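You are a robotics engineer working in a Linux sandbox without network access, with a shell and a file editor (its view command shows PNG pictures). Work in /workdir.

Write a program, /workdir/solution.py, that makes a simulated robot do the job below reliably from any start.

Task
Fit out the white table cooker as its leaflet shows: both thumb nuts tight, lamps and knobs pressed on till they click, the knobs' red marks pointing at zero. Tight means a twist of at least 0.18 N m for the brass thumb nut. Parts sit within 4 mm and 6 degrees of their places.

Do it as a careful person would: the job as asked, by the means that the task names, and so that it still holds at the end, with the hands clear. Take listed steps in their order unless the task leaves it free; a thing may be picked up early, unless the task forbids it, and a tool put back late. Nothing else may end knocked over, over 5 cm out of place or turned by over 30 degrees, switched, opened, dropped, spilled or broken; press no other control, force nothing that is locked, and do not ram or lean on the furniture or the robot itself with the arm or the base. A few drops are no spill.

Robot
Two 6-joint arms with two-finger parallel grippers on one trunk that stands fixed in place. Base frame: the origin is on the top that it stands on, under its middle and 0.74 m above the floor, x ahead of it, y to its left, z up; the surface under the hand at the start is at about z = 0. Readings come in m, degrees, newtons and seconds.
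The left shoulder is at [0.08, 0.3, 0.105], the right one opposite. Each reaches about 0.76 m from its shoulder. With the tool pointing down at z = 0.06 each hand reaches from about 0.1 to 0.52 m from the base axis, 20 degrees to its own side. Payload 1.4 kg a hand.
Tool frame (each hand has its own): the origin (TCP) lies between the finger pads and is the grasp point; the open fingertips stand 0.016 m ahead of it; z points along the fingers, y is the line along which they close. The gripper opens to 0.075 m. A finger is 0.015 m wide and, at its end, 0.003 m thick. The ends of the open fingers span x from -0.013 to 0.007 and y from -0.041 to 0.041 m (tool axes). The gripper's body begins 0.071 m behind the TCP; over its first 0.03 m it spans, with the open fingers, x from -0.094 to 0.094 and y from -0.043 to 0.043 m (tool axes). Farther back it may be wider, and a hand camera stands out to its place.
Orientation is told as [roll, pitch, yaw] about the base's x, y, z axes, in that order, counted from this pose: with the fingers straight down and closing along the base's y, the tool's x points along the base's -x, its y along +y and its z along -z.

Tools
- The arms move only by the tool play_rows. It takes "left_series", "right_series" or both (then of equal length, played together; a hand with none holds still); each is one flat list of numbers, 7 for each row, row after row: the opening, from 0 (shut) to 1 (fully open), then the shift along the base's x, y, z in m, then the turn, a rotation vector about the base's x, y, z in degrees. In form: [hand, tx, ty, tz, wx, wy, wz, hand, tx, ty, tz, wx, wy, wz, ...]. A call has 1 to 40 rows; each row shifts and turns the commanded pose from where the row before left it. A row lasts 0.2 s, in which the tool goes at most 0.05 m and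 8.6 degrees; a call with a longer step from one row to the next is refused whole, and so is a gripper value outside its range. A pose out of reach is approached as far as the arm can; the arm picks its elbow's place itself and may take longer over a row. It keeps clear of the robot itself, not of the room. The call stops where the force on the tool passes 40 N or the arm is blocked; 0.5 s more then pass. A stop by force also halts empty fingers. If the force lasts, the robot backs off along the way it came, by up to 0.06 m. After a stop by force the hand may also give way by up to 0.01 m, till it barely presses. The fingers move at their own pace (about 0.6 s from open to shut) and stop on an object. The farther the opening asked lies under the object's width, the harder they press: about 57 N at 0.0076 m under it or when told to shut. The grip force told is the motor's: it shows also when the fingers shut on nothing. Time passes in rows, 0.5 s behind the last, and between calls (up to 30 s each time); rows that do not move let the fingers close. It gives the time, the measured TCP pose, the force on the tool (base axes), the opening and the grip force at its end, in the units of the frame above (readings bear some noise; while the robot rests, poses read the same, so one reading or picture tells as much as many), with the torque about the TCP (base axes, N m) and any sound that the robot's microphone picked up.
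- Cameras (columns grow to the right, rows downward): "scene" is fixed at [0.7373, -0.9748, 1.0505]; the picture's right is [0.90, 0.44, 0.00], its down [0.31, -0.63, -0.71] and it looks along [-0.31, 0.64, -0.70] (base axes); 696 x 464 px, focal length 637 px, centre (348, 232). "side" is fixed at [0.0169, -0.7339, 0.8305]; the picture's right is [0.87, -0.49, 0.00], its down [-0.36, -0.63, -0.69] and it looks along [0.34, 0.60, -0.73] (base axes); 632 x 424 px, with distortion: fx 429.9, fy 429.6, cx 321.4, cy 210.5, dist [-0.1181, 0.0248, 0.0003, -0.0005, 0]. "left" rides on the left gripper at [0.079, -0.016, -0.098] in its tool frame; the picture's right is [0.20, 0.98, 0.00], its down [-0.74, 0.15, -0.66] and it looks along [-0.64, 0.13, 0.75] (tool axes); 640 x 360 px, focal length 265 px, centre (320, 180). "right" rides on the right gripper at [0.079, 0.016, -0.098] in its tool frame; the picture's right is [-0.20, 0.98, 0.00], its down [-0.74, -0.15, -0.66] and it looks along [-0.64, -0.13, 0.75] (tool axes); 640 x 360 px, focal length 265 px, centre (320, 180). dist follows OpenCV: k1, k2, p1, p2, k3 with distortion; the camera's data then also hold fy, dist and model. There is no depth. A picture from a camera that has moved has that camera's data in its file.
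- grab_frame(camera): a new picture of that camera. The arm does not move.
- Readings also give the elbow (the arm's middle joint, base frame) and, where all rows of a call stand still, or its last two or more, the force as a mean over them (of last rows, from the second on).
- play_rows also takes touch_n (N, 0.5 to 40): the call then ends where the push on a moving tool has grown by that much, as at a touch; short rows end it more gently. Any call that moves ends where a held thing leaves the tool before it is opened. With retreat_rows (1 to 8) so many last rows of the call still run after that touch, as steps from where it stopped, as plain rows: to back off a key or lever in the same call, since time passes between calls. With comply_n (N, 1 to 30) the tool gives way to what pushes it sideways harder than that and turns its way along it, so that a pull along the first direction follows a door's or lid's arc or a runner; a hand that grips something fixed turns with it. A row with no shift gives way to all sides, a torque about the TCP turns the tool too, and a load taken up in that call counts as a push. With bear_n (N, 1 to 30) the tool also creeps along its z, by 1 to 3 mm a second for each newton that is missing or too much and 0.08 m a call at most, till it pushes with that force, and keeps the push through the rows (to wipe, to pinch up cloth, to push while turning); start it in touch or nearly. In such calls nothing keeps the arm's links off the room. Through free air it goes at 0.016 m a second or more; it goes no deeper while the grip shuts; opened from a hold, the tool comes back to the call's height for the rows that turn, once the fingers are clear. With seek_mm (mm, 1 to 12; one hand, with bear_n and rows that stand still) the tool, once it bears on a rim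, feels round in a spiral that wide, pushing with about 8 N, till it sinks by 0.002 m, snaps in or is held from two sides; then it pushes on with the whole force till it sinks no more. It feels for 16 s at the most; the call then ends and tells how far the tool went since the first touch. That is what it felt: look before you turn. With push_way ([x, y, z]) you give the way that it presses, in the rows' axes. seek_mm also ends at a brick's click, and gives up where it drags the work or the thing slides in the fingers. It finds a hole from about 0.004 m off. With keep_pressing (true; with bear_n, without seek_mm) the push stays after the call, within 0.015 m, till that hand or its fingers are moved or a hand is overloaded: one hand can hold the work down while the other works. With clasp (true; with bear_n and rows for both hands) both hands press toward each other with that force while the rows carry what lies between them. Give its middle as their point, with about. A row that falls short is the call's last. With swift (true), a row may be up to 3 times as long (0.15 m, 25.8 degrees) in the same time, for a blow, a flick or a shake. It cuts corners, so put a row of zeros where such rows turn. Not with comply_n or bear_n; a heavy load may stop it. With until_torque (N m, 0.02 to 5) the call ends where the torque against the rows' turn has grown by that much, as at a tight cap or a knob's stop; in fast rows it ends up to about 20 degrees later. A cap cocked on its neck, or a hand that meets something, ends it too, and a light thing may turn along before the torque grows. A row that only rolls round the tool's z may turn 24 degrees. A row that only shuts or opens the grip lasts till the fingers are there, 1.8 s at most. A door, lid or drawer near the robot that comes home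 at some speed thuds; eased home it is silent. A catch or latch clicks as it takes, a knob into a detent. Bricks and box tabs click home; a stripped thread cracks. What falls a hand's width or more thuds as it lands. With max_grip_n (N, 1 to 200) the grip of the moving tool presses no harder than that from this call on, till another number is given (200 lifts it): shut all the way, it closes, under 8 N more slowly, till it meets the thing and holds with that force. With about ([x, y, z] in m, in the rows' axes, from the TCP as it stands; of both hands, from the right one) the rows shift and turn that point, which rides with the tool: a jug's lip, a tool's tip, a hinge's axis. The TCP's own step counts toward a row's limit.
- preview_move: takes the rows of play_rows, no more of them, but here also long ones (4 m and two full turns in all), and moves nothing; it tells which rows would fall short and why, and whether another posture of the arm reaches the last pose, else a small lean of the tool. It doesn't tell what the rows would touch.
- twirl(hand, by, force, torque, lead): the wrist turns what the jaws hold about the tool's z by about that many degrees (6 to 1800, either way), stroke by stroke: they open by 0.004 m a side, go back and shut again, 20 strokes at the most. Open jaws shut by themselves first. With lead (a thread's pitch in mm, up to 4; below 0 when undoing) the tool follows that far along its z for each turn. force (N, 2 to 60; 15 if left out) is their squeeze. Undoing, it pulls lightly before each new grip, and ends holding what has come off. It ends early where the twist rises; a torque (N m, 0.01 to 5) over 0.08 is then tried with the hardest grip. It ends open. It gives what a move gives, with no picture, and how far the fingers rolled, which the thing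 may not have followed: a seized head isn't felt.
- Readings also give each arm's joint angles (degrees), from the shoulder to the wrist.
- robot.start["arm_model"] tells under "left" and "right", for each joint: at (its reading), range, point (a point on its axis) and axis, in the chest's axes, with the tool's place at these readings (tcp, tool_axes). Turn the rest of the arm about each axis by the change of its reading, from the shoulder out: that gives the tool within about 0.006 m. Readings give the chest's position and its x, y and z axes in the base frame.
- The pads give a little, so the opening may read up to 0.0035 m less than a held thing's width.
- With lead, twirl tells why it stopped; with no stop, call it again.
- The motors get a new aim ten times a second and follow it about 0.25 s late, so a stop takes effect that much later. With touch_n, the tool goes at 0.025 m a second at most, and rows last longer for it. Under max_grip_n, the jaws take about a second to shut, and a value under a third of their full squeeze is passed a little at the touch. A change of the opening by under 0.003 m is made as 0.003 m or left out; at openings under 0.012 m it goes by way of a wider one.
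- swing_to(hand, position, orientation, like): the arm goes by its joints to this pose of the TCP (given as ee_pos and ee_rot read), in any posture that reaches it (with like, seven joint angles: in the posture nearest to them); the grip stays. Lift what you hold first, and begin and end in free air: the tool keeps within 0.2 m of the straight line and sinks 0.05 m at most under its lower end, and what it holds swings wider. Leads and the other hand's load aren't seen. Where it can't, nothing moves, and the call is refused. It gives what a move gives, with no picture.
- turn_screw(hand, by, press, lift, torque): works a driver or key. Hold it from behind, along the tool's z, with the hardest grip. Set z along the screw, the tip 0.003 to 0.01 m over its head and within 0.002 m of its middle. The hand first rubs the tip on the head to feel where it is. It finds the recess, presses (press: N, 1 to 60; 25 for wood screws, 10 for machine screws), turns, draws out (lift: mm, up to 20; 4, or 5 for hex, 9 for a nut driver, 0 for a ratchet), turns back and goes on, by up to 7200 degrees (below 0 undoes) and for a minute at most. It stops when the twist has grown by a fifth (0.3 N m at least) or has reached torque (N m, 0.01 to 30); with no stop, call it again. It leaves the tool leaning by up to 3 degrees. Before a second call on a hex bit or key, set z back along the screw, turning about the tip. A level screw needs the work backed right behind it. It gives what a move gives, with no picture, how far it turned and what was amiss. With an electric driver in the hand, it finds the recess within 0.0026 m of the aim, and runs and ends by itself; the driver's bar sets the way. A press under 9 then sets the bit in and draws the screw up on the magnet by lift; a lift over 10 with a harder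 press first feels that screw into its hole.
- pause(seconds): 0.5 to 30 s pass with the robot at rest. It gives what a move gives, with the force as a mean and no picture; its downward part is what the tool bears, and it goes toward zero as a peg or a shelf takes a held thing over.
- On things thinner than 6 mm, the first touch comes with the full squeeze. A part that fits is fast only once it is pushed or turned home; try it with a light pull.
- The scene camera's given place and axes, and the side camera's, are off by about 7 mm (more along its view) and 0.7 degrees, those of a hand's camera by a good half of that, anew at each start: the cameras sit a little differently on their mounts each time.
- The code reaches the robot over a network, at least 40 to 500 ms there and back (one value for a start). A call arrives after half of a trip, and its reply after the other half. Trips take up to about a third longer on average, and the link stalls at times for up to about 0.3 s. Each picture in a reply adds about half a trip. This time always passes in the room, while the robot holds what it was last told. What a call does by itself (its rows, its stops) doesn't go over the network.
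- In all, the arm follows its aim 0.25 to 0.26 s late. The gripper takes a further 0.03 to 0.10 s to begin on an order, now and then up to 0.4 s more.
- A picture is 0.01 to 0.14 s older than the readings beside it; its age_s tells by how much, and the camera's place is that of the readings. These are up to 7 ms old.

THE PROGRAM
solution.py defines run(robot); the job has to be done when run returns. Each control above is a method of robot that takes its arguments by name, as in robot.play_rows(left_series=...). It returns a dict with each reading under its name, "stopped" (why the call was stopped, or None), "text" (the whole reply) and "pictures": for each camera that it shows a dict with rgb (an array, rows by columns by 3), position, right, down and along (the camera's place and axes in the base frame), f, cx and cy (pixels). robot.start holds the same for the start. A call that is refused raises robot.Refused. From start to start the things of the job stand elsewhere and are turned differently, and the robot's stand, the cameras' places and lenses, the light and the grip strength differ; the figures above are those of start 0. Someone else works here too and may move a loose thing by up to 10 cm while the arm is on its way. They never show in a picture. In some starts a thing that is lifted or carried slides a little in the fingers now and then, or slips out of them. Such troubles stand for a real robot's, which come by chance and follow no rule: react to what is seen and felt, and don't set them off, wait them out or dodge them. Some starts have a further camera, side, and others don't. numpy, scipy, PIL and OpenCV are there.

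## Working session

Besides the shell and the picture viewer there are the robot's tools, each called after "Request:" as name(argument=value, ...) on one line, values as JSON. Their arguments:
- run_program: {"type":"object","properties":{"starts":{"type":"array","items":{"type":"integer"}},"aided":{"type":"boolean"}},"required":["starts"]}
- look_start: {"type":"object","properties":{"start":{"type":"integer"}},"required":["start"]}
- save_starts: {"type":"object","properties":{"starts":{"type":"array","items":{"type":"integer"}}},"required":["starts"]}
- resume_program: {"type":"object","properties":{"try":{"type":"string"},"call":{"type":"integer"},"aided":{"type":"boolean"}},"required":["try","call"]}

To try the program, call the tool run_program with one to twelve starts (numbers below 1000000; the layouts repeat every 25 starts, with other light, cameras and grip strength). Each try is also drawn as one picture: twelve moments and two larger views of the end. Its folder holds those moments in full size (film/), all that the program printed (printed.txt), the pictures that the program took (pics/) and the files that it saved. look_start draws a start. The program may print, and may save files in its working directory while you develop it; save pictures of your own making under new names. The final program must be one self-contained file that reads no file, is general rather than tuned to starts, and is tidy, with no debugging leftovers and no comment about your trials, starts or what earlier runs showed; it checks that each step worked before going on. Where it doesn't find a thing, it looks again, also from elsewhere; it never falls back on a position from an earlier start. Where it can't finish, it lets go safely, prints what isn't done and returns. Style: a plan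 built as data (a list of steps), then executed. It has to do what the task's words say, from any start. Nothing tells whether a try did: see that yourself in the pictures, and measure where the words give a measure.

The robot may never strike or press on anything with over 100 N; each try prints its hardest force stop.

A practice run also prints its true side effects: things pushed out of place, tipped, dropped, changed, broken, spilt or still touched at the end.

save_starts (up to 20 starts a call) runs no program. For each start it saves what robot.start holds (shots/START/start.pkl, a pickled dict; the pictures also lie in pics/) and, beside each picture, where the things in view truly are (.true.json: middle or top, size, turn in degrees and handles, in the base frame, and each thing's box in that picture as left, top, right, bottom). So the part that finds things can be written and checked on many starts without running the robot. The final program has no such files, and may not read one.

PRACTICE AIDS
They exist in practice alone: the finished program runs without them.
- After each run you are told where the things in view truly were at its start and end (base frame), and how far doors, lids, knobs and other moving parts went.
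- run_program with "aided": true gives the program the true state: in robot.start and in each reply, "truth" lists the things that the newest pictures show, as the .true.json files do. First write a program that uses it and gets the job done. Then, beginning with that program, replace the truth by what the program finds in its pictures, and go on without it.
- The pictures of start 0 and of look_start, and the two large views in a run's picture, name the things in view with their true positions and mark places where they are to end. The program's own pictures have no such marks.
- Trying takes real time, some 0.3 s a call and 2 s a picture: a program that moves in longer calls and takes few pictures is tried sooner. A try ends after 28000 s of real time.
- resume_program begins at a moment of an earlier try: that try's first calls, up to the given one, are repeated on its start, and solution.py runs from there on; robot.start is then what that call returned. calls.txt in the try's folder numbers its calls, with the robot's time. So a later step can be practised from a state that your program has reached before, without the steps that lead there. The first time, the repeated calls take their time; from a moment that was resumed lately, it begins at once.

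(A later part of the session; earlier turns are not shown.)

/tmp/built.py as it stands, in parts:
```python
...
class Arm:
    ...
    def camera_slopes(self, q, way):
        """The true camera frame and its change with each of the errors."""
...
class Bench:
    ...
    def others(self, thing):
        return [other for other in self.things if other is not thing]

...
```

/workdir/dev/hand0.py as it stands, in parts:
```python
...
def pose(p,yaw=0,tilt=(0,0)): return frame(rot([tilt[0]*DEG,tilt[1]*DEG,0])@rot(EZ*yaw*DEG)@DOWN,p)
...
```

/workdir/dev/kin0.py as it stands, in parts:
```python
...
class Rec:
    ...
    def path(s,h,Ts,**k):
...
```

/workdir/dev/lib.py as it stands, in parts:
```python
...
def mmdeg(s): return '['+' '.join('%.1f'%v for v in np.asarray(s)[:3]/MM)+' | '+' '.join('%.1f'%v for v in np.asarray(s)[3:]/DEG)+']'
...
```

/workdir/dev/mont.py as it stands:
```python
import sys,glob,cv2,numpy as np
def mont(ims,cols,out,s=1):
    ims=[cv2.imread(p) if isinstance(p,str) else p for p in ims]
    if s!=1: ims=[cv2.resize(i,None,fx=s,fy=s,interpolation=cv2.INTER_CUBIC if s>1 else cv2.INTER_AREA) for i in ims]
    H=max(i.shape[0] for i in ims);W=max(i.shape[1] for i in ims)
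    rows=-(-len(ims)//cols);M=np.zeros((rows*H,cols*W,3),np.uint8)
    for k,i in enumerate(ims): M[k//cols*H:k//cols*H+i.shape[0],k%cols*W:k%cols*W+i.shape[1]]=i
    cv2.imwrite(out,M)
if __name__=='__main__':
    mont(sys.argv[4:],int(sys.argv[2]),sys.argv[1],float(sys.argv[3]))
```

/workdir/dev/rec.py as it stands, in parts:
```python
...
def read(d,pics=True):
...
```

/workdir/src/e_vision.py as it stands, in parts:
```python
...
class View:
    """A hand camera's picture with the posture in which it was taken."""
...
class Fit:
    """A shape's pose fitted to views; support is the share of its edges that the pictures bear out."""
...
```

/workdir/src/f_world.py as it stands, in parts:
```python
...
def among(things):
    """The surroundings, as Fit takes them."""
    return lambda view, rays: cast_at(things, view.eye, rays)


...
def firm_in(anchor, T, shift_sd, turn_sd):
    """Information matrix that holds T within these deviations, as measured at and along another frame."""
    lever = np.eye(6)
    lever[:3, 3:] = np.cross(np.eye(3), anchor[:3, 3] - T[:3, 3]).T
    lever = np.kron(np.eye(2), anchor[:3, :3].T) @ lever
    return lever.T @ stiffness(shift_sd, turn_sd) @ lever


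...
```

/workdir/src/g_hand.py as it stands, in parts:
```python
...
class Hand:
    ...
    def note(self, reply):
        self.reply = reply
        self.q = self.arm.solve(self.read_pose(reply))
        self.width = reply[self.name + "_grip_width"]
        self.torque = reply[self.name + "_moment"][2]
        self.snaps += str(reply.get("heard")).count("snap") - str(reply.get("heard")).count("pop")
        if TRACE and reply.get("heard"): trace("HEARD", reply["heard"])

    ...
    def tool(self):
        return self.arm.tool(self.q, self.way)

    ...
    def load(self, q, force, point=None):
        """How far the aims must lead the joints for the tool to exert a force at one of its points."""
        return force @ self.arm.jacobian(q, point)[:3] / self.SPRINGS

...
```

```bash
cd /workdir; cat src/f_world.py
```

```text
# ------------------------------------------------------------------------------------------------
# What is known of the bench
# ------------------------------------------------------------------------------------------------

class Thing:
    def __init__(self, kind, pose):
        self.kind, self.pose = kind, pose
        self.slot, self.sure, self.failed_grasps = None, False, []

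    @property
    def middle(self):
        return apply(self.pose, self.kind.shape.middle)

    def cast(self, eye, rays):
        return self.kind.shape.cast(apply(inv(self.pose), eye), rays @ self.pose[:3, :3])[:2]

    def met_by(self, eye, rays):
        """Indices of the rays that come near it."""
        to = self.middle - eye
        inside = to @ to - self.kind.shape.reach ** 2
        return np.arange(len(rays)) if inside < 0 else np.flatnonzero(rays @ to > math.sqrt(inside))


def cast_at(things, eye, rays):
    """Distance and paint of what each ray meets among these things."""
    depth, paint = np.full(len(rays), FAR), np.full(len(rays), PAINT["room"])
    for thing in things:
        k = thing.met_by(eye, rays)
        if len(k):
            distance, colour = thing.cast(eye, rays[k])
            nearer = distance < depth[k]
            depth[k[nearer]], paint[k[nearer]] = distance[nearer], colour[nearer]
    return depth, paint


def among(things):
    """The surroundings, as Fit takes them."""
    return lambda view, rays: cast_at(things, view.eye, rays)


class Terrain:
    """Heights of things on a grid of millimetres, plain and with margins."""

    CORNER, CELLS = np.array([-0.1, -0.72]), np.array([760, 1440])

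    def __init__(self, things):
        self.top = np.full(self.CELLS, -0.3, np.float32)
        solids = [(apply(thing.pose, np.vstack([s.low, s.high])), min if s.hollow else max)
                  for thing in things for s in thing.kind.shape.solids]
        for corners, level in sorted(solids, key=lambda solid: solid[0][:, 2].max()):
            outline = cv2.convexHull(np.round((corners[:, 1::-1] - self.CORNER[::-1]) / MM * 8).astype(np.int32))
            cv2.fillConvexPoly(self.top, outline, float(level(corners[:, 2])), cv2.LINE_8, 3)
        self.near = cv2.dilate(self.top, np.ones((3, 3), np.uint8))
        self.wide = cv2.dilate(self.near, disc(4))
        self.cruise = np.maximum(self.wide, 40 * MM)
        self.under = cv2.erode(self.top, np.ones((9, 9), np.uint8))
        self.firm = np.maximum(cv2.dilate(self.under, np.ones((9, 9), np.uint8)), 0)

    def cell(self, X):
        at = np.nan_to_num((X[..., :2] - self.CORNER) / MM + 0.5).astype(int).clip(0, self.CELLS - 1)
        return at[..., 0], at[..., 1]

    def height(self, X):
        return self.top[self.cell(X)]

    def ground(self, X):
        """Height of what would bear a thing there: pegs and thin walls do not count."""
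        return self.firm[self.cell(X)]

    def float_of(self, kind, poses):
        """How far a thing would drop from each of these poses."""
        X = kind.feet @ np.swapaxes(poses[:, :3, :3], 1, 2) + poses[:, None, :3, 3]
        return (X[..., 2] - self.ground(X)).min(1)


def grid(centre, half, step, z=0.0):
    """Points over a rectangle, as an array of rows and columns."""
    axes = [np.linspace(c - h, c + h, int(2 * h / step) + 1) for c, h in zip(centre, half)]
    return np.stack(np.meshgrid(*axes, [z], indexing="ij"), -1)[:, :, 0]


def disc(radius):
    return cv2.getStructuringElement(cv2.MORPH_ELLIPSE, (2 * radius + 1,) * 2)


class Scene:
    """A view, and what the known things would show in it."""

    STEP = 3

    def __init__(self, view, things):
        self.view = view
        tone = ((tones(view.image * view.arm.white) - TONE_LOW) / TONE_STEP).astype(int).clip(0, TONE_COUNT - 1)
        self.tone = np.ravel_multi_index(np.moveaxis(tone, -1, 0), TONE_COUNT).astype(np.int32)
        light = np.log(view.image.mean(-1, dtype=np.float32) + 12)
        ripple = cv2.morphologyEx(light, cv2.MORPH_CLOSE, disc(2)) - cv2.morphologyEx(light, cv2.MORPH_OPEN, disc(2))
        self.rough = cv2.GaussianBlur(ripple, (0, 0), 1.5) > 0.048
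        columns, rows = (np.arange(self.STEP // 2, n + self.STEP // 2, self.STEP) for n in view.size)
        self.rays = view.rays(np.stack(np.meshgrid(columns, rows), -1).astype(float)).reshape(-1, 3)
        self.grid = len(rows), len(columns)
        self.depth, self.paint = cast_at(things, view.eye, self.rays)

    def add(self, thing):
        depth, paint = cast_at([thing], self.view.eye, self.rays)
        nearer = depth < self.depth + 2 * MM
        self.depth[nearer], self.paint[nearer] = depth[nearer], paint[nearer]

    def look_up(self, X, paints, plain=None):
        """For points: whether they would show, and how much better paints there explain the picture.

        They are held against the known things, or else against plain paints. A spring must also look ribbed.
        """
        view = self.view
        uv = np.round(view.project(X)).astype(int)
        u, v = uv[..., 0].clip(0, view.size[0] - 1), uv[..., 1].clip(0, view.size[1] - 1)
        cell = v // self.STEP * self.grid[1] + u // self.STEP
        sight = X - view.eye
        shown = (u == uv[..., 0]) & (v == uv[..., 1]) & ~view.blocked[v, u]
        shown &= np.einsum("...c,...c", sight, sight) < (self.depth[cell] + 4 * MM) ** 2
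        tone, known = self.tone[v, u], self.paint[cell]
        without = LIKELY[known, tone] if plain is None else LIKELY[plain[:, None, None], tone].max(0) - 2
        ribs = np.where(self.rough[v, u], 3 * (known == PAINT["floor"]), -12).astype(np.float32)
        return shown, LIKELY[paints, tone] + ribs * (paints == PAINT["spring"]) - without


def evidence(kind, poses, scenes, marks=False):
    """For an array of poses: how much better the thing, or its marks, explain the pictures; and its area in them."""
    points, normals, paints, areas = kind.marks if marks else kind.skin
    R = np.swapaxes(poses[:, :3, :3], 1, 2)
    X, N = points @ R + poses[:, None, :3, 3], normals @ R
    gain, area = np.zeros(len(poses)), np.zeros(len(poses))
    for scene in scenes:
        shown, better = scene.look_up(X, paints, kind.plain if marks else None)
        facing = np.einsum("pnc,pc->pn", N, unit(scene.view.eye - X.mean(1))).clip(0) * areas * shown
        gain += np.sum(facing * better.clip(-6, 6), 1)
        area += facing.sum(1)
    return gain, area


def best_views(views, point, count, reach=0.0):
    """The views that show a point most closely."""
    shown = [v for v in views if (point - v.eye) @ v.frame[:3, 2] > 0.03 and norm(point - v.eye) < 0.4
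             and (v.shows(v.project(point), 8) or reach > 0.05 and v.inside(v.project(point), -100))]
    return sorted(shown, key=lambda v: norm(point - v.eye))[:count]


def guess_pose(kind, up, centre, radius, scenes, terrain, rng, yaw=math.pi, lift=0.0, uneven=False):
    """The likeliest resting pose near a place, on the terrain or at a given height, by ever closer random tries."""
    count = int(np.clip((1 if kind.spins and abs(up[2]) > 0.99 else 3) * 250 * radius / kind.shape.reach, 150, 1500))
    rolls = kind.is_round and not kind.spins and abs(up[2]) < 0.9
    limits = np.array([radius, radius, yaw, math.pi * rolls, 0, 0, 0])
    tries = np.r_[centre[:2], np.zeros(5)] + rng.uniform(-1, 1, (count, 7)) * limits
    spread = limits * [0.25, 0.25, 0.1, 0.1, 0, 0, 0]
    if uneven and lift:
        spread[4:] = 2 * DEG, 2 * DEG, 6 * MM
    elif uneven:
        spread[4:6] = 8 * DEG
        tries[:, 4:6] = rng.normal(0, 14 * DEG, (count, 2))
    for round_ in range(7 if uneven else 4):
        poses = kind.resting(up, tries[:, 2], tries[:, 3])
        middle = poses[:, :3, :3] @ kind.shape.middle + poses[:, :3, 3]
        poses[:, :3, :3] = about_axis(0, tries[:, 4]) @ about_axis(1, tries[:, 5]) @ poses[:, :3, :3]
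        middle += np.c_[tries[:, :2], tries[:, 6] + (lift or terrain.ground(tries))]
        poses[:, :3, 3] = middle - poses[:, :3, :3] @ kind.shape.middle
        if uneven and not lift:
            poses[:, 2, 3] -= terrain.float_of(kind, poses) + 0.5 * MM
        gain = evidence(kind, poses, scenes)[0]
        order = np.argsort(-gain)[:max(12 >> round_, 3)]
        kept = tries[order]
        noise = rng.normal(size=(70, 7)) * spread * (0.75 if uneven else 0.5) ** round_
        tries = np.vstack([kept, np.resize(kept, (70, 7)) + noise])
    return gain[order[0]], poses[order[0]]


def firm_in(anchor, T, shift_sd, turn_sd):
    """Information matrix that holds T within these deviations, as measured at and along another frame."""
    lever = np.eye(6)
    lever[:3, 3:] = np.cross(np.eye(3), anchor[:3, 3] - T[:3, 3]).T
    lever = np.kron(np.eye(2), anchor[:3, :3].T) @ lever
    return lever.T @ stiffness(shift_sd, turn_sd) @ lever


def firm_at(kind, T, shift_sd, turn_sd):
    return firm_in(shift(*apply(T, kind.shape.middle)), T, shift_sd, turn_sd)


def laid_down(kind, T, terrain):
    """The resting pose next to T, how far T is turned and lifted from it, and whether the ground there is even."""
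    up = T[2, :3]
    ups = [S[:3, :3] @ u for S in kind.same for u in kind.ups]
    if kind.is_round:
        ups = [np.r_[unit(up[:2] + 1e-9) * norm(u[:2]), u[2]] for u in ups]
    rest = max(ups, key=lambda u: u @ up)
    middle = apply(T, kind.shape.middle)
    R = swing(T[:3, :3] @ rest, EZ) @ T[:3, :3]
    level = frame(R, middle - R @ kind.shape.middle)
    corners = apply(level, kind.shape.corners)
    drop = corners[:, 2].min() - terrain.ground(middle)
    even = np.ptp(terrain.near[terrain.cell(corners)].clip(0)) < MM
    return shift(z=-drop) @ level, angle_between(rest, up), drop, even


def pin_down(kind, T, scenes, things, terrain):
    """Fits a thing's edges freely, and again at rest if it turns out to be so. Also tells how plausible that is."""
    around, views = among(things), [scene.view for scene in scenes]
    firmness = firm_at(kind, T, [4 * MM, 4 * MM, 2.5 * MM], [6 * DEG, 6 * DEG, 10 * DEG])
    fit = Fit(kind.shape, T, views, firmness, (8, 5, 3) if kind.shape.reach > 0.05 else (4, 3, 2), around)
    if len(kind.alike):
        poses = fit.pose @ kind.alike
        T = poses[evidence(kind, poses, scenes, marks=True)[0].argmax()]
        firmness = firm_at(kind, T, [4 * MM, 4 * MM, 2.5 * MM], [6 * DEG, 6 * DEG, 10 * DEG])
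        fit = Fit(kind.shape, T, views, firmness, (5, 3, 2) if kind.shape.reach > 0.05 else (3, 2, 2), around)
    level, tilt, drop, even = laid_down(kind, fit.pose, terrain)
    if kind is not PANEL and (even or tilt < 14 * DEG) and abs(drop) < 4 * MM:
        firmness = firm_at(kind, level, [3 * MM, 3 * MM, 0.15 * MM], [0.1 * DEG, 0.1 * DEG, 8 * DEG])
        at_rest = Fit(kind.shape, level, views, firmness, (3, 2), around)
        if at_rest.support > fit.support - (0.2 if even else 0.1):
            return at_rest, 1.0
    corners = apply(fit.pose, kind.shape.corners)
    sunk = (terrain.under[terrain.cell(corners)] - corners[:, 2]).max()
    afloat = (corners[:, 2] - terrain.wide[terrain.cell(corners)]).min() * (kind is not PANEL)
    return fit, (0.8 if even else 0.95) / (1 + (max(sunk - MM, afloat - MM, 0) / (4 * MM)) ** 2)


def borne_out(kind, fit, scenes):
    """How much a fitted thing explains of the pictures; 0 if they do not bear it out."""
    gain, area = (value[0] for value in evidence(kind, fit.pose[None], scenes))
    if TRACE > 1: print("   try", kind.name, (apply(fit.pose, kind.shape.middle) / MM).round(), fit.pose[2, :3].round(2), "gain %.0f mean %.2f support %.2f count %.0f" % (gain * 1e6, gain / (area + 1e-9), fit.support, fit.count))
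    least = 0.2 if kind is SPRING and gain > 3 * area else 0.35
    return gain * (0.6 + fit.support) if fit.support > least and gain > 0.8 * area and fit.count > 20 else 0.0


def marks_belie(kind, T, scene):
    """Whether a thing's marks plainly show that it is turned otherwise than its outline lets it seem."""
    if not len(kind.alike):
        return False
    gain, area = evidence(kind, T @ np.vstack([np.eye(4)[None], kind.alike]), [scene], marks=True)
    if TRACE: trace("marks", kind.name, "own %.0f/%.0f best %.0f/%.0f" % (gain[0] * 1e6, area[0] * 1e6, gain.max() * 1e6, area[gain.argmax()] * 1e6))
    return gain.max() > 3 * area[gain.argmax()] and gain[0] < min(0, gain.max() - (8 * MM) ** 2)


def mark_angle(view, T):
    """By how much the red mark on a knob's top is turned from where frame T has it; None if it does not show."""
    angle = 0.0
    for _ in range(3):
        spots = grid((-9 * MM, 0), (5 * MM, 4.5 * MM), 0.3 * MM, KNOB.height)
        uv = view.project(apply(T @ turn(EZ, angle), spots))
        redness = view.colours(uv) @ [1, -0.5, -0.5]
        redness = (redness - np.median(redness) - 0.3 * np.ptp(redness, axis=1, keepdims=True)).clip(0)
        clear = view.shows(uv).all(1) & (redness.max(1) > 12)
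        if clear.mean() < 0.7:
            return None
        middles = np.sum(redness * spots[..., 1], 1)[clear] / redness.sum(1)[clear]
        angle += math.atan(np.polyfit(spots[clear, 0, 0], middles, 1)[0])
    return angle


def track(kind, T, firmness, scene, things, expected=False):
    """Follows a thing in one picture from where it is believed to be; None if it is not there.

    A thing that is expected there need not stand out in colour, so long as its edges show.
    """
    rng = np.random.default_rng(0)
    root = np.linalg.cholesky(np.linalg.inv(firmness))
    tries = rng.normal(0, 1.5, (300, 6))
    for round_ in range(4):
        steps = tries @ root.T
        poses = np.tile(T, (len(tries), 1, 1))
        poses[:, :3, :3] = Rotation.from_rotvec(steps[:, 3:]).as_matrix() @ T[:3, :3]
        poses[:, :3, 3] += steps[:, :3]
        gain = sum(evidence(kind, poses, [scene], marks)[0] for marks in {False, kind is KNOB})
        order = np.argsort(np.sum(tries ** 2, 1) / 2 - gain / (4 * MM) ** 2)[:6]
        noise = rng.normal(0, 0.6 ** (round_ + 1), (90, 6))
        tries = np.vstack([tries[order], np.resize(tries[order], (90, 6)) + noise])
    reaches = (8, 5, 3, 2) if kind.shape.reach > 0.05 else (4, 3, 2)
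    fits = [Fit(kind.shape, start, [scene.view], firmness, reaches, among(things), T) for start in (T, poses[order[0]])]
    for fit in fits:
        gain, area = evidence(kind, fit.pose[None], [scene])
        fit.likeness, step = gain[0] / (area[0] + 1e-9), gap(fit.pose, T)
        fit.merit = fit.support + 0.1 * fit.likeness - 0.01 * step @ firmness @ step
    fit = max(fits, key=lambda fit: fit.merit)
    if TRACE: trace("track", kind.name, "sup %.2f/%.2f n %.0f mean %.1f merit %.2f" % (fits[0].support, fits[1].support, fit.count, fit.likeness, fit.merit), "moved", mmdeg(gap(fit.pose, T)), show(scene.view, [Thing(kind, fit.pose)]))
    outlined = fit.support > 0.7 and fit.count > 40 or expected and fit.support > 0.45 and fit.likeness > -1
    return fit if outlined or fit.support > 0.25 and fit.likeness > 0.2 else None


def identify(kinds, spot, scenes, things, terrain, rng, believed=None):
    """The thing of one of these kinds that the pictures show at a spot, or None."""
    guesses = []
    for kind in kinds:
        near = [scenes[view] for view in best_views(scenes, spot, 4, kind.shape.reach)]
        reach = kind.shape.reach
        step = reach < 0.05 and np.ptp(terrain.ground(grid(spot[:2], (reach, reach), reach / 4))) > 3 * MM
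        for up, uneven in itertools.product(kind.ups, {False, step}):
            lift = 24 * MM * (kind is PANEL)
            guesses.append((*guess_pose(kind, up, spot, 0.75 * reach, near, terrain, rng, math.pi, lift, uneven), kind))
    guesses.sort(key=lambda guess: -guess[0])
    if believed is not None:
        guesses.insert(0, (max(guesses[0][0], 1e-9), believed, kinds[0]))
    best, best_merit = None, 0.0
    for gain, T, kind in guesses[:6]:
        if gain <= 0 or gain < 0.6 * guesses[0][0]:
            break
        count = 8 if kind.shape.reach > 0.05 else 5
        close = [scenes[view] for view in best_views(scenes, apply(T, kind.shape.middle), count, kind.shape.reach)]
        fit, plausible = pin_down(kind, T, close, things, terrain)
        near = [scenes[view] for view in best_views(scenes, spot, 4, kind.shape.reach)]
        merit = plausible * borne_out(kind, fit, near)
        if merit > best_merit:
            best, best_merit = Thing(kind, fit.pose), merit
            if TRACE: best.support = fit.support; best.mean = np.divide(*evidence(kind, fit.pose[None], close))[0]
    return best


def strangeness(paints, spots, scenes):
    """For each paint and spot: how much better that paint there explains the pictures than the known things do."""
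    total, count = np.zeros((len(paints),) + spots.shape[:-1]), np.zeros(spots.shape[:-1])
    for scene in scenes:
        framed = scene.view.inside(scene.view.project(spots), 0)
        shown, better = scene.look_up(spots[framed], paints[:, None])
        weight = 0.05 * shown / np.sum((spots[framed] - scene.view.eye) ** 2, -1)
        total[:, framed] += weight * better.clip(-4, 4)
        count[framed] += weight
    return total / (count + 0.7)


def search(wanted, views, things, centre, half):
    """Finds things of the wanted kinds where the pictures show something that is not yet explained."""
    rng = np.random.default_rng(len(views))
    terrain = Terrain(things)
    scenes = {view: Scene(view, things) for view in views}
    wanted, things, found = list(wanted), list(things), []
    floor = grid(centre, half, 3 * MM)
    on_bench = np.abs(ndimage.maximum_filter(terrain.height(floor), 3)) < 0.08
    on_bench &= (floor[..., 0] > 0.115) & (np.abs(floor[..., 1]) < 0.65)
    floor[..., 2] = terrain.ground(floor)
    spots = np.stack([floor + [0, 0, 7 * MM], floor + [0, 0, 21 * MM]])
    for big in (True, False):
        tried, misses, by_paint = ~on_bench, 0, None
        while misses < (4 if big else 12):
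            kinds = [kind for kind in dict.fromkeys(wanted) if (kind.shape.reach > 0.05) == big]
            if not kinds:
                break
            if by_paint is None:
                paints = np.unique(np.concatenate([kind.skin[2] for kind in kinds]))
                by_paint = strangeness(paints, spots, scenes.values())
            strange = by_paint.max(0)
            strength = ndimage.uniform_filter(strange, (1, 15, 15) if big else (1, 3, 3))
            wide, close = (ndimage.uniform_filter(strange.clip(0), (1, n, n), mode="nearest") for n in (31, 19))
            sprawl = (1.6 * wide - 0.6 * close) * (not big)
            peak = np.unravel_index(np.argmax((strength - 2 * sprawl) * ~tried), strength.shape)
            if strength[peak] < 0.5 or tried[peak[1:]]:
                break
            window = ndimage.uniform_filter(by_paint[:, peak[0]], (1, 3, 3))[(slice(None), *peak[1:])]
            likely = [kind for kind in kinds if window[np.isin(paints, kind.skin[2])].max() > 0.4 * strength[peak]]
            thing = identify(likely, spots[peak], scenes, things, terrain, rng)
            distance = np.linalg.norm(floor - floor[peak[1:]], axis=-1)
            tried |= distance < (40 if big else 9) * MM
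            if TRACE > 1: print("peak", (spots[peak] / MM).round(), round(strength[peak], 1), thing and thing.kind.name)
            if thing:
                wanted.remove(thing.kind)
                things.append(thing)
                found.append(thing)
                by_paint = None
                for scene in scenes.values():
                    scene.add(thing)
            else:
                misses += 1
                tried |= distance < 12 * MM * sprawl[peak]
    return found
```

```bash
cd /workdir; export OMP_NUM_THREADS=1; cat src/e_vision.py; cat > dev/r13.py <<'E'
from lib import *
import lib,rec
lib.TRACE=True
d='runs/028_start142';job,_=pickle.load(open(d+'/ck_14.pkl','rb'))
L=[e for e in rec.read(d,True) if 'refused' not in e[2]]
print([(t.kind.name,(t.pose[:3,3]/MM).round()) for t in job.things if t.kind in (REST,PAN,STAND)])
for n,hn in ((529,1),(532,0),(542,1),(551,1),(554,0),(562,0),(578,0)):
    r=L[n][2];h=job.hands[[x.name for x in job.hands].index(list(r['pictures'])[0])];h.note(r)
    v=View(h.arm,r['pictures'][h.name],h.way*0,h.width)
    pan=job.pan.pose
    fit=Fit(PAN.shape,pan,[v],firm_in(v.frame,pan,6*MM,1*DEG),(12,8,5,3,2,2),among(job.others(job.pan)))
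    print(n,h.name,(v.tool[:3,3]/MM).round(),'sup %.2f'%fit.support,'true tool - believed',mmdeg(gap(pan@inv(fit.pose)@v.tool,v.tool)))
    P=h.arm.doubt;C,S=h.arm.camera_slopes(h.q,0*h.way);print('    sd',np.sqrt(np.diag(S@P@S.T))/np.r_[[MM]*3,[DEG]*3])
E
python3 dev/r13.py
```

```text
# ------------------------------------------------------------------------------------------------
# Pictures, and fitting shapes to their edges
# ------------------------------------------------------------------------------------------------

def contrast_table():
    """For each pair of paints: the colour direction that tells them apart, the step along it, its certainty."""
    spread = [np.outer(c, c) * shade ** 2 + np.eye(3) * ((tint * c.mean()) ** 2 + 16)
              for c, shade, tint in zip(COLOUR, SHADE, 0.075 + 0.3 * WARMTH)]
    count = len(COLOUR)
    direction, step, sure = np.zeros((count, count, 3)), np.zeros((count, count)), np.zeros((count, count))
    for a, b in itertools.product(range(count), repeat=2):
        change = COLOUR[b] - COLOUR[a]
        best = np.linalg.solve(spread[a] + spread[b], change)
        sure[a, b] = math.sqrt(best @ change)
        direction[a, b] = unit(best if sure[a, b] > 1 else np.ones(3))
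        step[a, b] = direction[a, b] @ change if sure[a, b] > 1 else 45
    return direction, step, sure


def tones(rgb):
    """Log brightness, warmth and greenness of colours."""
    r, g, b = np.moveaxis(np.log(rgb + np.float32(12)), -1, 0)
    return np.stack([(r + g + b) / 3, r - b, g - (r + b) / 2], -1)


TONE_LOW, TONE_STEP, TONE_COUNT = np.array([2.5, -1.4, -0.7]), np.array([0.1, 0.025, 0.0125]), np.array([32, 144, 112])


def likelihood_table():
    """Log likelihood of each tone under each paint, with long tails and a floor."""
    grid = TONE_LOW + (np.indices(TONE_COUNT).reshape(3, -1).T + 0.5) * TONE_STEP
    table = []
    for usual, spread, warming in zip(tones(COLOUR), np.c_[SHADE, WARMTH, GREENNESS], WARMING):
        off = grid - usual
        off[:, 2] -= off[:, 1] * usual[2] * usual[1] / (usual[1] ** 2 + 0.1)
        off[:, 1] -= warming * off[:, 0]
        density = (1 + np.sum((off / spread) ** 2, 1) / 8) ** -5.5 / spread.prod()
        table.append(np.log(density + 0.6).astype(np.float32))
    table[PAINT["room"]] = np.max([table[PAINT[name]] for name in ("room", "table", "board", "edge")], 0)
    return np.array(table)


DIRECTION, STEP, SURE = contrast_table()
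LIKELY = likelihood_table()
CREASED = [PAINT[name] for name in ("white", "yellow", "ceramic", "brass")]
MIRRORS = [PAINT[name] for name in ("steel", "shine", "wall", "mirror")]


def camera_frame(picture):
    axes = Rotation.from_matrix(np.c_[picture["right"], picture["down"], picture["along"]])
    return frame(axes.as_matrix(), picture["position"])


class View:
    """A hand camera's picture with the posture in which it was taken."""

    def __init__(self, arm, picture, way, width):
        self.arm, self.way, self.width = arm, way.copy(), width
        self.q = arm.solve(camera_frame(picture) @ inv(arm.mount_drawn))
        self.image = cv2.GaussianBlur(np.ascontiguousarray(picture["rgb"], np.uint8), (0, 0), 0.6)
        self.size = np.array(self.image.shape[1::-1])
        self.focal, self.centre = picture["f"], np.array([picture["cx"], picture["cy"]]) - 0.5
        self.refresh()

    def refresh(self):
        """Takes over the arm's present calibration and masks the gripper."""
        self.tool = self.arm.tool(self.q, self.way)
        self.frame = self.tool @ self.arm.mount
        self.eye = self.frame[:3, 3]
        mask = np.zeros(self.image.shape[:2], np.uint8)
        for solid in gripper_solids(self.width):
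            corners = self.project(apply(self.tool, np.vstack([solid.low, solid.high])))
            cv2.fillConvexPoly(mask, cv2.convexHull(np.round(corners).clip(-3000, 3000).astype(np.int32)), 1)
        self.gripper = mask > 0
        self.blocked = cv2.dilate(mask, np.ones((7, 7), np.uint8)) > 0

    def project(self, X):
        local = (X - self.eye) @ self.frame[:3, :3]
        return local[..., :2] / np.maximum(local[..., 2:], 0.005) * self.focal + self.centre

    def rays(self, uv):
        return unit(np.concatenate([(uv - self.centre) / self.focal, uv[..., :1] * 0 + 1], -1) @ self.frame[:3, :3].T)

    def inside(self, uv, border=3):
        return np.all((uv >= border) & (uv < self.size - 1 - border), -1)

    def shows(self, uv, border=3):
        """Which places lie in the picture and clear of the gripper."""
        at = np.round(uv).clip(0, self.size - 1).astype(int)
        return self.inside(uv, border) & ~self.blocked[at[..., 1], at[..., 0]]

    def colours(self, uv):
        flat = uv.reshape(-1, 2).astype(np.float32)
        padded = np.resize(flat, (len(flat) // 1024 + 1, 1024, 2))
        found = cv2.remap(self.image, padded, None, cv2.INTER_LINEAR, borderMode=cv2.BORDER_REPLICATE)
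        return found.reshape(-1, 3)[:len(flat)].reshape(uv.shape[:-1] + (3,)) * self.arm.white


def bare_table(_view, rays):
    """Stands in for the surroundings where nothing is known of them."""
    return np.full(len(rays), FAR), np.full(len(rays), PAINT["table"])


class Edges:
    """The edge samples of a shape in one view, each matched with the picture's nearest fitting edge."""

    def __init__(self, view, shape, T, around=bare_table, masked=True):
        self.view = view
        uv = view.project(apply(T, shape.points))
        k, cross, inner, outer = shape.outline(apply(inv(T), view.eye), view.shows(uv) if masked else view.inside(uv))
        X = apply(T, shape.points[k])
        cross = cross @ T[:3, :3].T
        distance = np.linalg.norm(X - view.eye, axis=1)
        depth, paint = around(view, unit(X - view.eye + cross * 0.7 * MM))
        outer = np.where(outer < 0, paint, outer)
        weight = np.where(inner == outer, 0.4 * np.isin(inner, CREASED), np.where(SURE[inner, outer] > 1, 1.0, 0.2))
        weight[np.isin(inner, MIRRORS)] *= 0.3
        use = (depth > distance - 2.5 * MM) & (weight > 0)
        self.index, self.inner, self.outer, self.trust = k[use], inner[use], outer[use], weight[use]
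        self.points, self.tangents, self.cross = shape.points[self.index], shape.tangents[self.index], cross[use]

    def match(self, T, reach):
        """Searches up to reach pixels across each sample."""
        view, X = self.view, apply(T, self.points)
        uv = view.project(X)
        along = unit(view.project(X + self.tangents @ T[:3, :3].T * 1e-4) - uv)
        normal = along[:, ::-1] * [-1, 1]
        normal *= np.sign(np.sum(normal * (view.project(X + self.cross * 1e-4) - uv), 1))[:, None]
        offsets = np.arange(-reach - 1, reach + 1.01, 0.5)
        line = uv[:, None] + offsets[:, None] * normal[:, None]
        profile = view.colours(line + np.array([-1.0, 0, 1])[:, None, None, None] * along[:, None]).mean(0)
        profile = np.einsum("nsc,nc->ns", profile, DIRECTION[self.inner, self.outer])
        slope = profile[:, 2:] - profile[:, :-2]
        slope = np.where(SURE[self.inner, self.outer][:, None] > 1, slope, np.abs(slope))
        enough = np.clip(0.13 * STEP[self.inner, self.outer], 4, 20)[:, None]
        before, here, after = slope[:, :-2], slope[:, 1:-1], slope[:, 2:]
        offsets = offsets[2:-2]
        merit = np.where((here >= before) & (here > after), np.minimum(here, enough + 0.3 * here), 0)
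        j = (merit * np.exp(-0.5 * (offsets / reach) ** 2)).argmax(1)
        i = np.arange(len(j))
        a, b, c = before[i, j], here[i, j], after[i, j]
        offset = offsets[j] + (0.25 * (a - c) / np.minimum(a - 2 * b + c, -1e-6)).clip(-0.5, 0.5)
        self.normal, self.target = normal, uv + offset[:, None] * normal
        self.weight = self.trust * np.clip(merit[i, j] / enough[:, 0], 0, 1) ** 2

    def misfit(self, T):
        """Pixels between samples and their matches, and their change with a step of the pose."""
        view, X = self.view, apply(T, self.points)
        uv = view.project(X)
        depth = (X - view.eye) @ view.frame[:3, 2]
        pull = np.c_[self.normal * view.focal, -np.sum(self.normal * (uv - view.centre), 1)]
        pull = pull @ view.frame[:3, :3].T / depth[:, None]
        return np.sum((uv - self.target) * self.normal, 1), np.c_[pull, np.cross(X - T[:3, 3], pull)]


class Fit:
    """A shape's pose fitted to views; support is the share of its edges that the pictures bear out."""

    def __init__(self, shape, T, views, firmness, reaches, around=bare_table, prior=None, masked=True):
        prior = T if prior is None else prior
        drawn_at = None
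        for reach in reaches:
            if drawn_at is None or np.any(np.abs(gap(T, drawn_at)) > np.repeat([1.5 * MM, 3 * DEG], 3)):
                self.edges = [Edges(view, shape, T, around, masked) for view in views]
                self.edges, drawn_at = [e for e in self.edges if len(e.points) > 3], T
            for e in self.edges:
                e.match(T, reach)
            for _ in range(3):
                H, g = np.zeros((6, 6)), np.zeros(6)
                for e in self.edges:
                    misfit, slopes = e.misfit(T)
                    weight = e.weight / (1 + (misfit / max(reach / 3, 0.8)) ** 2) ** 2 / max(1, reach / 3) ** 2
                    H += slopes.T @ (slopes * weight[:, None])
                    g += slopes.T @ (weight * misfit)
                T = moved(T, -np.linalg.solve(H + firmness, g + firmness @ gap(T, prior)))
        self.pose, self.information = T, H
        self.count = sum(e.trust.sum() for e in self.edges)
        borne = sum(np.sum(e.weight * np.exp(-0.5 * e.misfit(T)[0] ** 2)) for e in self.edges)
        self.support = borne / (self.count + 1e-9)


def sighting(view, shape, T, doubt, reaches, guess=np.zeros(6), **options):
    """Where the camera truly was, told by a shape at the known pose T: frame, information and the fit."""
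    lever = np.eye(6)
    lever[:3, 3:] = np.cross(np.eye(3), T[:3, 3] - view.eye).T
    back = np.linalg.inv(lever)
    firmness = back.T @ np.linalg.inv(doubt) @ back
    fit = Fit(shape, moved(T, -lever @ guess), [view], firmness, reaches, prior=T, **options)
    return T @ inv(fit.pose) @ view.frame, lever.T @ fit.information @ lever / 0.8 ** 2, fit
[('pan', array([350.,  23.,   0.])), ('stand', array([22., 20., -2.])), ('rest', array([135., -10.,   0.]))]Traceback (most recent call last):
  File "/workdir/dev/r13.py", line 8, in <module>
    r=L[n][2];h=job.hands[[x.name for x in job.hands].index(list(r['pictures'])[0])];h.note(r)
                                                                                     ~~~~~~^^^
  File "/workdir/src/g_hand.py", line 63, in note
    self.q = self.arm.solve(self.read_pose(reply))
                            ~~~~~~~~~~~~~~^^^^^^^
  File "/workdir/src/g_hand.py", line 58, in read_pose
    R = Rotation.from_euler("xyz", reply[self.name + "_ee_rot"], degrees=True).as_matrix()
                                   ~~~~~^^^^^^^^^^^^^^^^^^^^^^^
KeyError: 'left_ee_rot'
```

```bash
cd /workdir; export OMP_NUM_THREADS=1; sed -i 's/h.note(r)/h.note(L[n-1][2])/' dev/r13.py; python3 dev/r13.py; cat src/h_survey.py
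```

```text
[('pan', array([350.,  23.,   0.])), ('stand', array([22., 20., -2.])), ('rest', array([135., -10.,   0.]))]
529 left [174. 141.  45.] sup 0.87 true tool - believed [0.3 0.2 -0.1 | -0.2 0.3 0.2]
    sd [0.118 0.119 0.103 0.035 0.035 0.01 ]
532 right [172. 138.  48.] sup 0.78 true tool - believed [1.4 -1.2 -2.2 | -0.4 -0.0 -0.0]
    sd [0.081 0.094 0.153 0.025 0.023 0.012]
542 left [375. 319.  56.] sup 0.61 true tool - believed [-1.3 0.9 -1.9 | -0.8 0.1 0.2]
    sd [0.14  0.137 0.105 0.05  0.03  0.01 ]
551 left [169. 208.  47.] sup 0.86 true tool - believed [-0.3 0.5 0.8 | 0.0 0.6 -0.2]
    sd [0.115 0.093 0.12  0.035 0.032 0.01 ]
554 right [165. 209.  49.] sup 0.85 true tool - believed [-0.1 -0.6 -1.0 | -0.8 0.4 -0.1]
    sd [0.093 0.098 0.209 0.028 0.022 0.011]
562 right [177. 140.  32.] sup 0.71 true tool - believed [-0.3 0.2 -3.2 | -0.6 -0.1 -0.0]
    sd [0.081 0.093 0.162 0.026 0.023 0.012]
578 right [175. 141.  33.] sup 0.56 true tool - believed [0.5 -2.2 -2.9 | -0.1 -0.1 0.3]
    sd [0.085 0.088 0.164 0.029 0.025 0.011]


# ------------------------------------------------------------------------------------------------
# Getting to know the arms and the bench
# ------------------------------------------------------------------------------------------------

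class Calibration:
    """Learns an arm's errors from its camera's views of the pan and of its own fingers."""

    def __init__(self, arm):
        self.arm, self.sightings, self.mounts = arm, {}, {}

    def balance_on_fingers(self, view):
        core = cv2.erode(view.gripper.astype(np.uint8), disc(10)) > 0
        white = 1 / np.maximum(view.image[core].mean(0), 1)
        self.arm.white = (white / white.mean()).astype(np.float32)

    def balance_on_pan(self, pan):
        floor = apply(pan, grid((0, 0), (0.12, 0.18), 0.01, 8 * MM).reshape(-1, 3))
        seen = np.vstack([view.colours(uv[view.shows(uv)]) for view in self.sightings for uv in [view.project(floor)]])
        self.arm.white = (self.arm.white * COLOUR[PAINT["floor"]] / np.median(seen, 0)).astype(np.float32)

    def find_pan(self, view, centre):
        """The pan's frame as this view shows it before any calibration, or None."""
        self.balance_on_fingers(view)
        scene, rng = Scene(view, []), np.random.default_rng(0)
        firmness = stiffness(15 * MM, 4 * DEG)
        best = None
        for attempt in range(30):
            if attempt % 10 == 0:
                guess = guess_pose(PAN, EZ, centre, 0.12, [scene], None, rng, 0.35, 5 * MM, True)[1]
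            start = moved(guess, rng.normal(0, 1, 6) * np.repeat([5 * MM, 1.5 * DEG], 3) * (attempt % 10 > 0))
            fit = Fit(PAN.shape, start, [view], firmness, (16, 12, 8, 5, 3, 2, 2))
            if fit.count > 150 and (best is None or fit.support > best.support):
                best = fit
            if best and best.support > 0.72:
                break
        if TRACE: trace("find_pan", attempt, best and (round(best.support, 2), round(best.count), best.pose[:3, 3]))
        return best.pose if best and best.support > 0.6 else None

    def add(self, view, pan, seen_at=None):
        """Takes in a view if it shows enough of the pan; seen_at is where the pan was found in it."""
        view.refresh()
        slopes = self.arm.camera_slopes(view.q, view.way)[1]
        doubt = slopes @ self.arm.doubt @ slopes.T + np.linalg.inv(stiffness(0.5 * MM, 0.15 * DEG))
        blur = view.focal * (math.sqrt(np.trace(doubt[:3, :3])) / 0.15 + math.sqrt(np.trace(doubt[3:, 3:])))
        guess = np.zeros(6)
        if seen_at is not None:
            guess, blur = gap(pan @ inv(seen_at) @ view.frame, view.frame), 4
        rng = np.random.default_rng(0)
        for attempt in range(20 if blur > 8 else 3):
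            reaches = [r for r in (20, 16, 12, 8, 5, 3, 2, 2) if r < max(1.5 * blur, 5.5) + 5 * attempt]
            seen, information, fit = sighting(view, PAN.shape, pan, doubt, reaches, guess)
            if fit.count < 60:
                break
            if fit.support > 0.65:
                self.sightings[view] = view.q, view.way, seen, information
                self.arm.calibrate(self.sightings.values(), self.mounts.values())
                break
            guess = rng.multivariate_normal(np.zeros(6), 0.4 * doubt)
        if TRACE and fit.count > 60 and fit.support < 0.65: print("  sighting", attempt, round(blur), round(fit.count), round(fit.support, 2))

    def add_fingers(self, view):
        """Ties the camera to the fingers, where they stand out against what lies behind them."""
        view.refresh()
        solids = gripper_solids(view.width)
        fingers = Shape(solids[1:4] + solids[7:10])
        axes = np.kron(np.eye(2), view.tool[:3, :3])
        doubt = axes @ self.arm.doubt[Arm.MOUNT, Arm.MOUNT] @ axes.T + np.linalg.inv(stiffness(0.3 * MM, 0.1 * DEG))
        seen, information, fit = sighting(view, fingers, view.tool, doubt, (6, 4, 3, 2), around=among([]), masked=False)
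        if TRACE > 1: print("  fingers", round(view.width, 3), round(fit.count), round(fit.support, 2), (gap(inv(view.tool) @ seen, self.arm.mount) / ([MM] * 3 + [DEG] * 3)).round(2))
        if fit.support > 0.3:
            self.mounts[view] = inv(view.tool) @ seen, axes.T @ information @ axes / 25

    def finish(self, views, pan):
        self.balance_on_pan(pan)
        for view in views:
            self.add(view, pan)
        for view in list(self.sightings)[:6]:
            self.add_fingers(view)
        self.arm.calibrate(self.sightings.values(), self.mounts.values())
        for view in views:
            view.refresh()


def find_front_edge(views, pan):
    """The bench, from how far beyond the pan its wood reaches."""
    spots = apply(pan, grid((0.35, 0), (0.2, 0.45), 4 * MM))
    woody = np.zeros(len(spots))
    for view in views:
        uv = view.project(spots)
        shown = view.shows(uv) & (np.abs((spots - pan[:3, 3]) @ pan[:3, 1]) > 0.21)
        woody += np.sum(shown * np.sign(tones(view.colours(uv))[..., 1] - 0.2), 1)
    guess = shift(spots[np.cumsum(woody).argmax(), spots.shape[1] // 2, 0], pan[1, 3])
    firmness = stiffness([20 * MM, 0.1 * MM, 0.1 * MM], [0.01 * DEG, 0.01 * DEG, 3 * DEG])
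    return Fit(BENCH.shape, guess, views, firmness, (24, 16, 8, 4, 3), among([Thing(PAN, pan)])).pose


def find_board(kind, views, things, centre):
    """A board's frame near a place, from where the wood gets lighter across its outline; or None."""
    long, wide, top = kind.shape.solids[0].high.max(0)
    span, step = 40, 2 * MM
    spots = grid(centre, np.array([long, wide]) + (span + 12) * step, step, top)
    slopes = []
    for view in views:
        uv = view.project(spots)
        tone = tones(view.colours(uv))
        woody = ndimage.minimum_filter(view.shows(uv) & (tone[..., 1] > 0.15), 3)
        slopes.append(np.stack(np.gradient(tone[..., 0]), -1).clip(-0.1, 0.1) * woody[..., None])
    slope = np.sum(slopes, 0) / (np.count_nonzero(slopes, 0) + 1)
    along = np.linspace(-1, 1, 50)
    outline = np.vstack([np.c_[np.roll([along * 0 + s, along], k, 0).T * [long, wide],
                               np.tile(-s * np.eye(2)[k], (50, 1))] for k in (0, 1) for s in (1, -1)])
    guesses = []
    for yaw in np.arange(-10, 10.1, 0.5) * DEG:
        R = about_axis(2, yaw)[:2, :2]
        cells = np.round(outline[:, :2] @ R.T / step + np.array(slope.shape[:2]) / 2 - span).astype(int).clip(0)
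        score = sum(slope[i:i + 2 * span, j:j + 2 * span] @ inward for (i, j), inward in
                    zip(np.minimum(cells, np.array(slope.shape[:2]) - 2 * span), outline[:, 2:] @ R.T))
        at = centre[:2] + (np.array(np.unravel_index(score.argmax(), score.shape)) - span) * step
        guesses.append((score.max(), shift(*at) @ turn(EZ, yaw)))
    guess = max(guesses, key=lambda g: g[0])[1]
    firmness = stiffness([3 * MM, 3 * MM, 0.1 * MM], [0.02 * DEG, 0.02 * DEG, DEG])
    fit = Fit(kind.shape, guess, views, firmness, (6, 4, 3, 2), among(things))
    if TRACE: trace("board", kind.name, round(fit.support, 2), guess[:3, 3], fit.pose[:3, 3], round(yaw_of(fit.pose) / DEG, 1))
    return fit.pose if fit.support > 0.3 else None
```

```bash
cd /workdir; cp solution.py dev/stub.py; grep -n "^ 5[2-3][0-9] " runs/028_start142/trace.txt | cut -c1-160 | sed -n 8,30p; cat > solution.py <<'E'
import pickle
def run(robot):
    out={}
    for c in ('right','left','scene'):
        out[c]=robot.grab_frame(camera=c)['pictures'][c]
    try: robot.grab_frame(camera='side')
    except Exception as e: print(e)
    pickle.dump((out,{k:v for k,v in robot.start.items() if k!='pictures'}),open('shot.pkl','wb'))
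E
```

```text
538: 529 track thumb nut sup 0.73/0.74 n 78 mean 2.4 merit 0.98 moved [-0.6 -1.0 0.0 | 0.0 -0.0 -1.3] #155
539: 529 plan thumb nut ['1.53 right', '0.28 left'] tilt 0
540: 532 track thumb nut sup 0.85/0.84 n 82 mean 3.7 merit 1.20 moved [1.0 2.9 0.0 | 0.0 0.0 0.1] #156
541: 533 grip off [-2.9 0.5 -6.1 | -0.3 -0.2 -0.0]
542: 535 grip off [-1.5 1.1 -5.3 | -0.5 0.1 0.1]
543: 537 TROUBLE the right arm was stopped: stopped in row 3 (right hand): the force on the tool passed its limit at 40 N (the readings are from after the stop)
544: 537 ===== 14 fit right thumb nut try 2 t 998 real 1906
545: 537 plan thumb nut ['-9.00 right', '0.15 left', '0.80 left'] tilt 0
```

Request:
resume_program(try="028_start142", call=533)

```text
start 142: the program ran to its end; ended at 994 s after 4 calls; force stops 0; side effects: th pan is still touched; picture: runs/029_start142/film.png
truly, at the start (base frame, m): table cooker pan middle [0.35, 0.001, 0.027], turned 90.0 degrees; support spring middle [0.493, -0.287, 0.007], turned -94.0 degrees; support spring middle [0.492, -0.346, 0.007], turned -90.0 degrees; support spring middle [0.37, -0.315, 0.018], turned 100.0 degrees; cooker element middle [0.229, -0.345, 0.023], turned 180.0 degrees; energy regulator middle [0.461, 0.447, 0.029], turned 73.0 degrees; support spring middle [0.49, -0.447, 0.007], turned 68.0 degrees; support spring middle [0.347, -0.273, 0.018], turned -23.0 degrees; support spring middle [0.354, -0.352, 0.018], turned 47.0 degrees; cooker element middle [0.229, 0.33, 0.023], turned 180.0 degrees; energy regulator middle [0.485, 0.37, 0.03], turned -54.0 degrees; porcelain terminal block middle [0.459, 0.293, 0.018], turned 136.0 degrees; suppressor capacitor middle [0.407, 0.248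, 0.019], turned 90.0 degrees; control panel middle [0.134, -0.031, 0.026], turned 98.0 degrees; brass thumb nut middle [0.359, 0.244, 0.015], turned -90.0 degrees; control knob middle [0.381, 0.354, 0.017], turned 90.0 degrees
truly, at the end (base frame, m): table cooker pan middle [0.35, 0.001, 0.027], turned 90.0 degrees; cooker element middle [0.325, -0.099, 0.043], turned 178.0 degrees; energy regulator middle [0.455, 0.1, 0.032], turned 91.0 degrees; cooker element middle [0.325, 0.099, 0.043], turned -180.0 degrees; energy regulator middle [0.456, -0.097, 0.032], turned 90.0 degrees; porcelain terminal block middle [0.238, 0.001, 0.018], turned 90.0 degrees; suppressor capacitor middle [0.416, 0.002, 0.019], turned 90.0 degrees; control panel middle [0.456, 0.002, 0.038], turned 90.0 degrees; brass thumb nut middle [0.174, 0.121, 0.007], turned 47.0 degrees; control knob middle [0.381, 0.354, 0.017], turned 90.0 degrees; orange pilot lamp middle [0.47, -0.224, 0.007], turned 169.0 degrees; brass thumb nut middle [0.375, 0.297, 0.015], turned 56.0 degrees; control knob middle [0.39, 0.443, 0.014], turned 40.0 degrees; red pilot lamp middle [0.435, -0.33, 0.022], turned 61.0 degrees; panel rest middle [0.134, -0.031, 0.012], turned 98.0 degrees; cooker parts board middle [0.301, 0.33, 0.004], turned 90.0 degrees
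```

```bash
cd /workdir; cp dev/stub.py solution.py; ls runs/029_start142/pics; python3 - <<'E'
import sys,glob; sys.path.insert(0,'dev')
from mont import mont
mont(sorted(glob.glob('runs/029_start142/pics/*.png'))[-4:],2,'v/a.png',1.4)
E
```

```text
586_right.json
586_right.png
587_left.json
587_left.png
588_scene.json
588_scene.png
589_side.json
589_side.png
```

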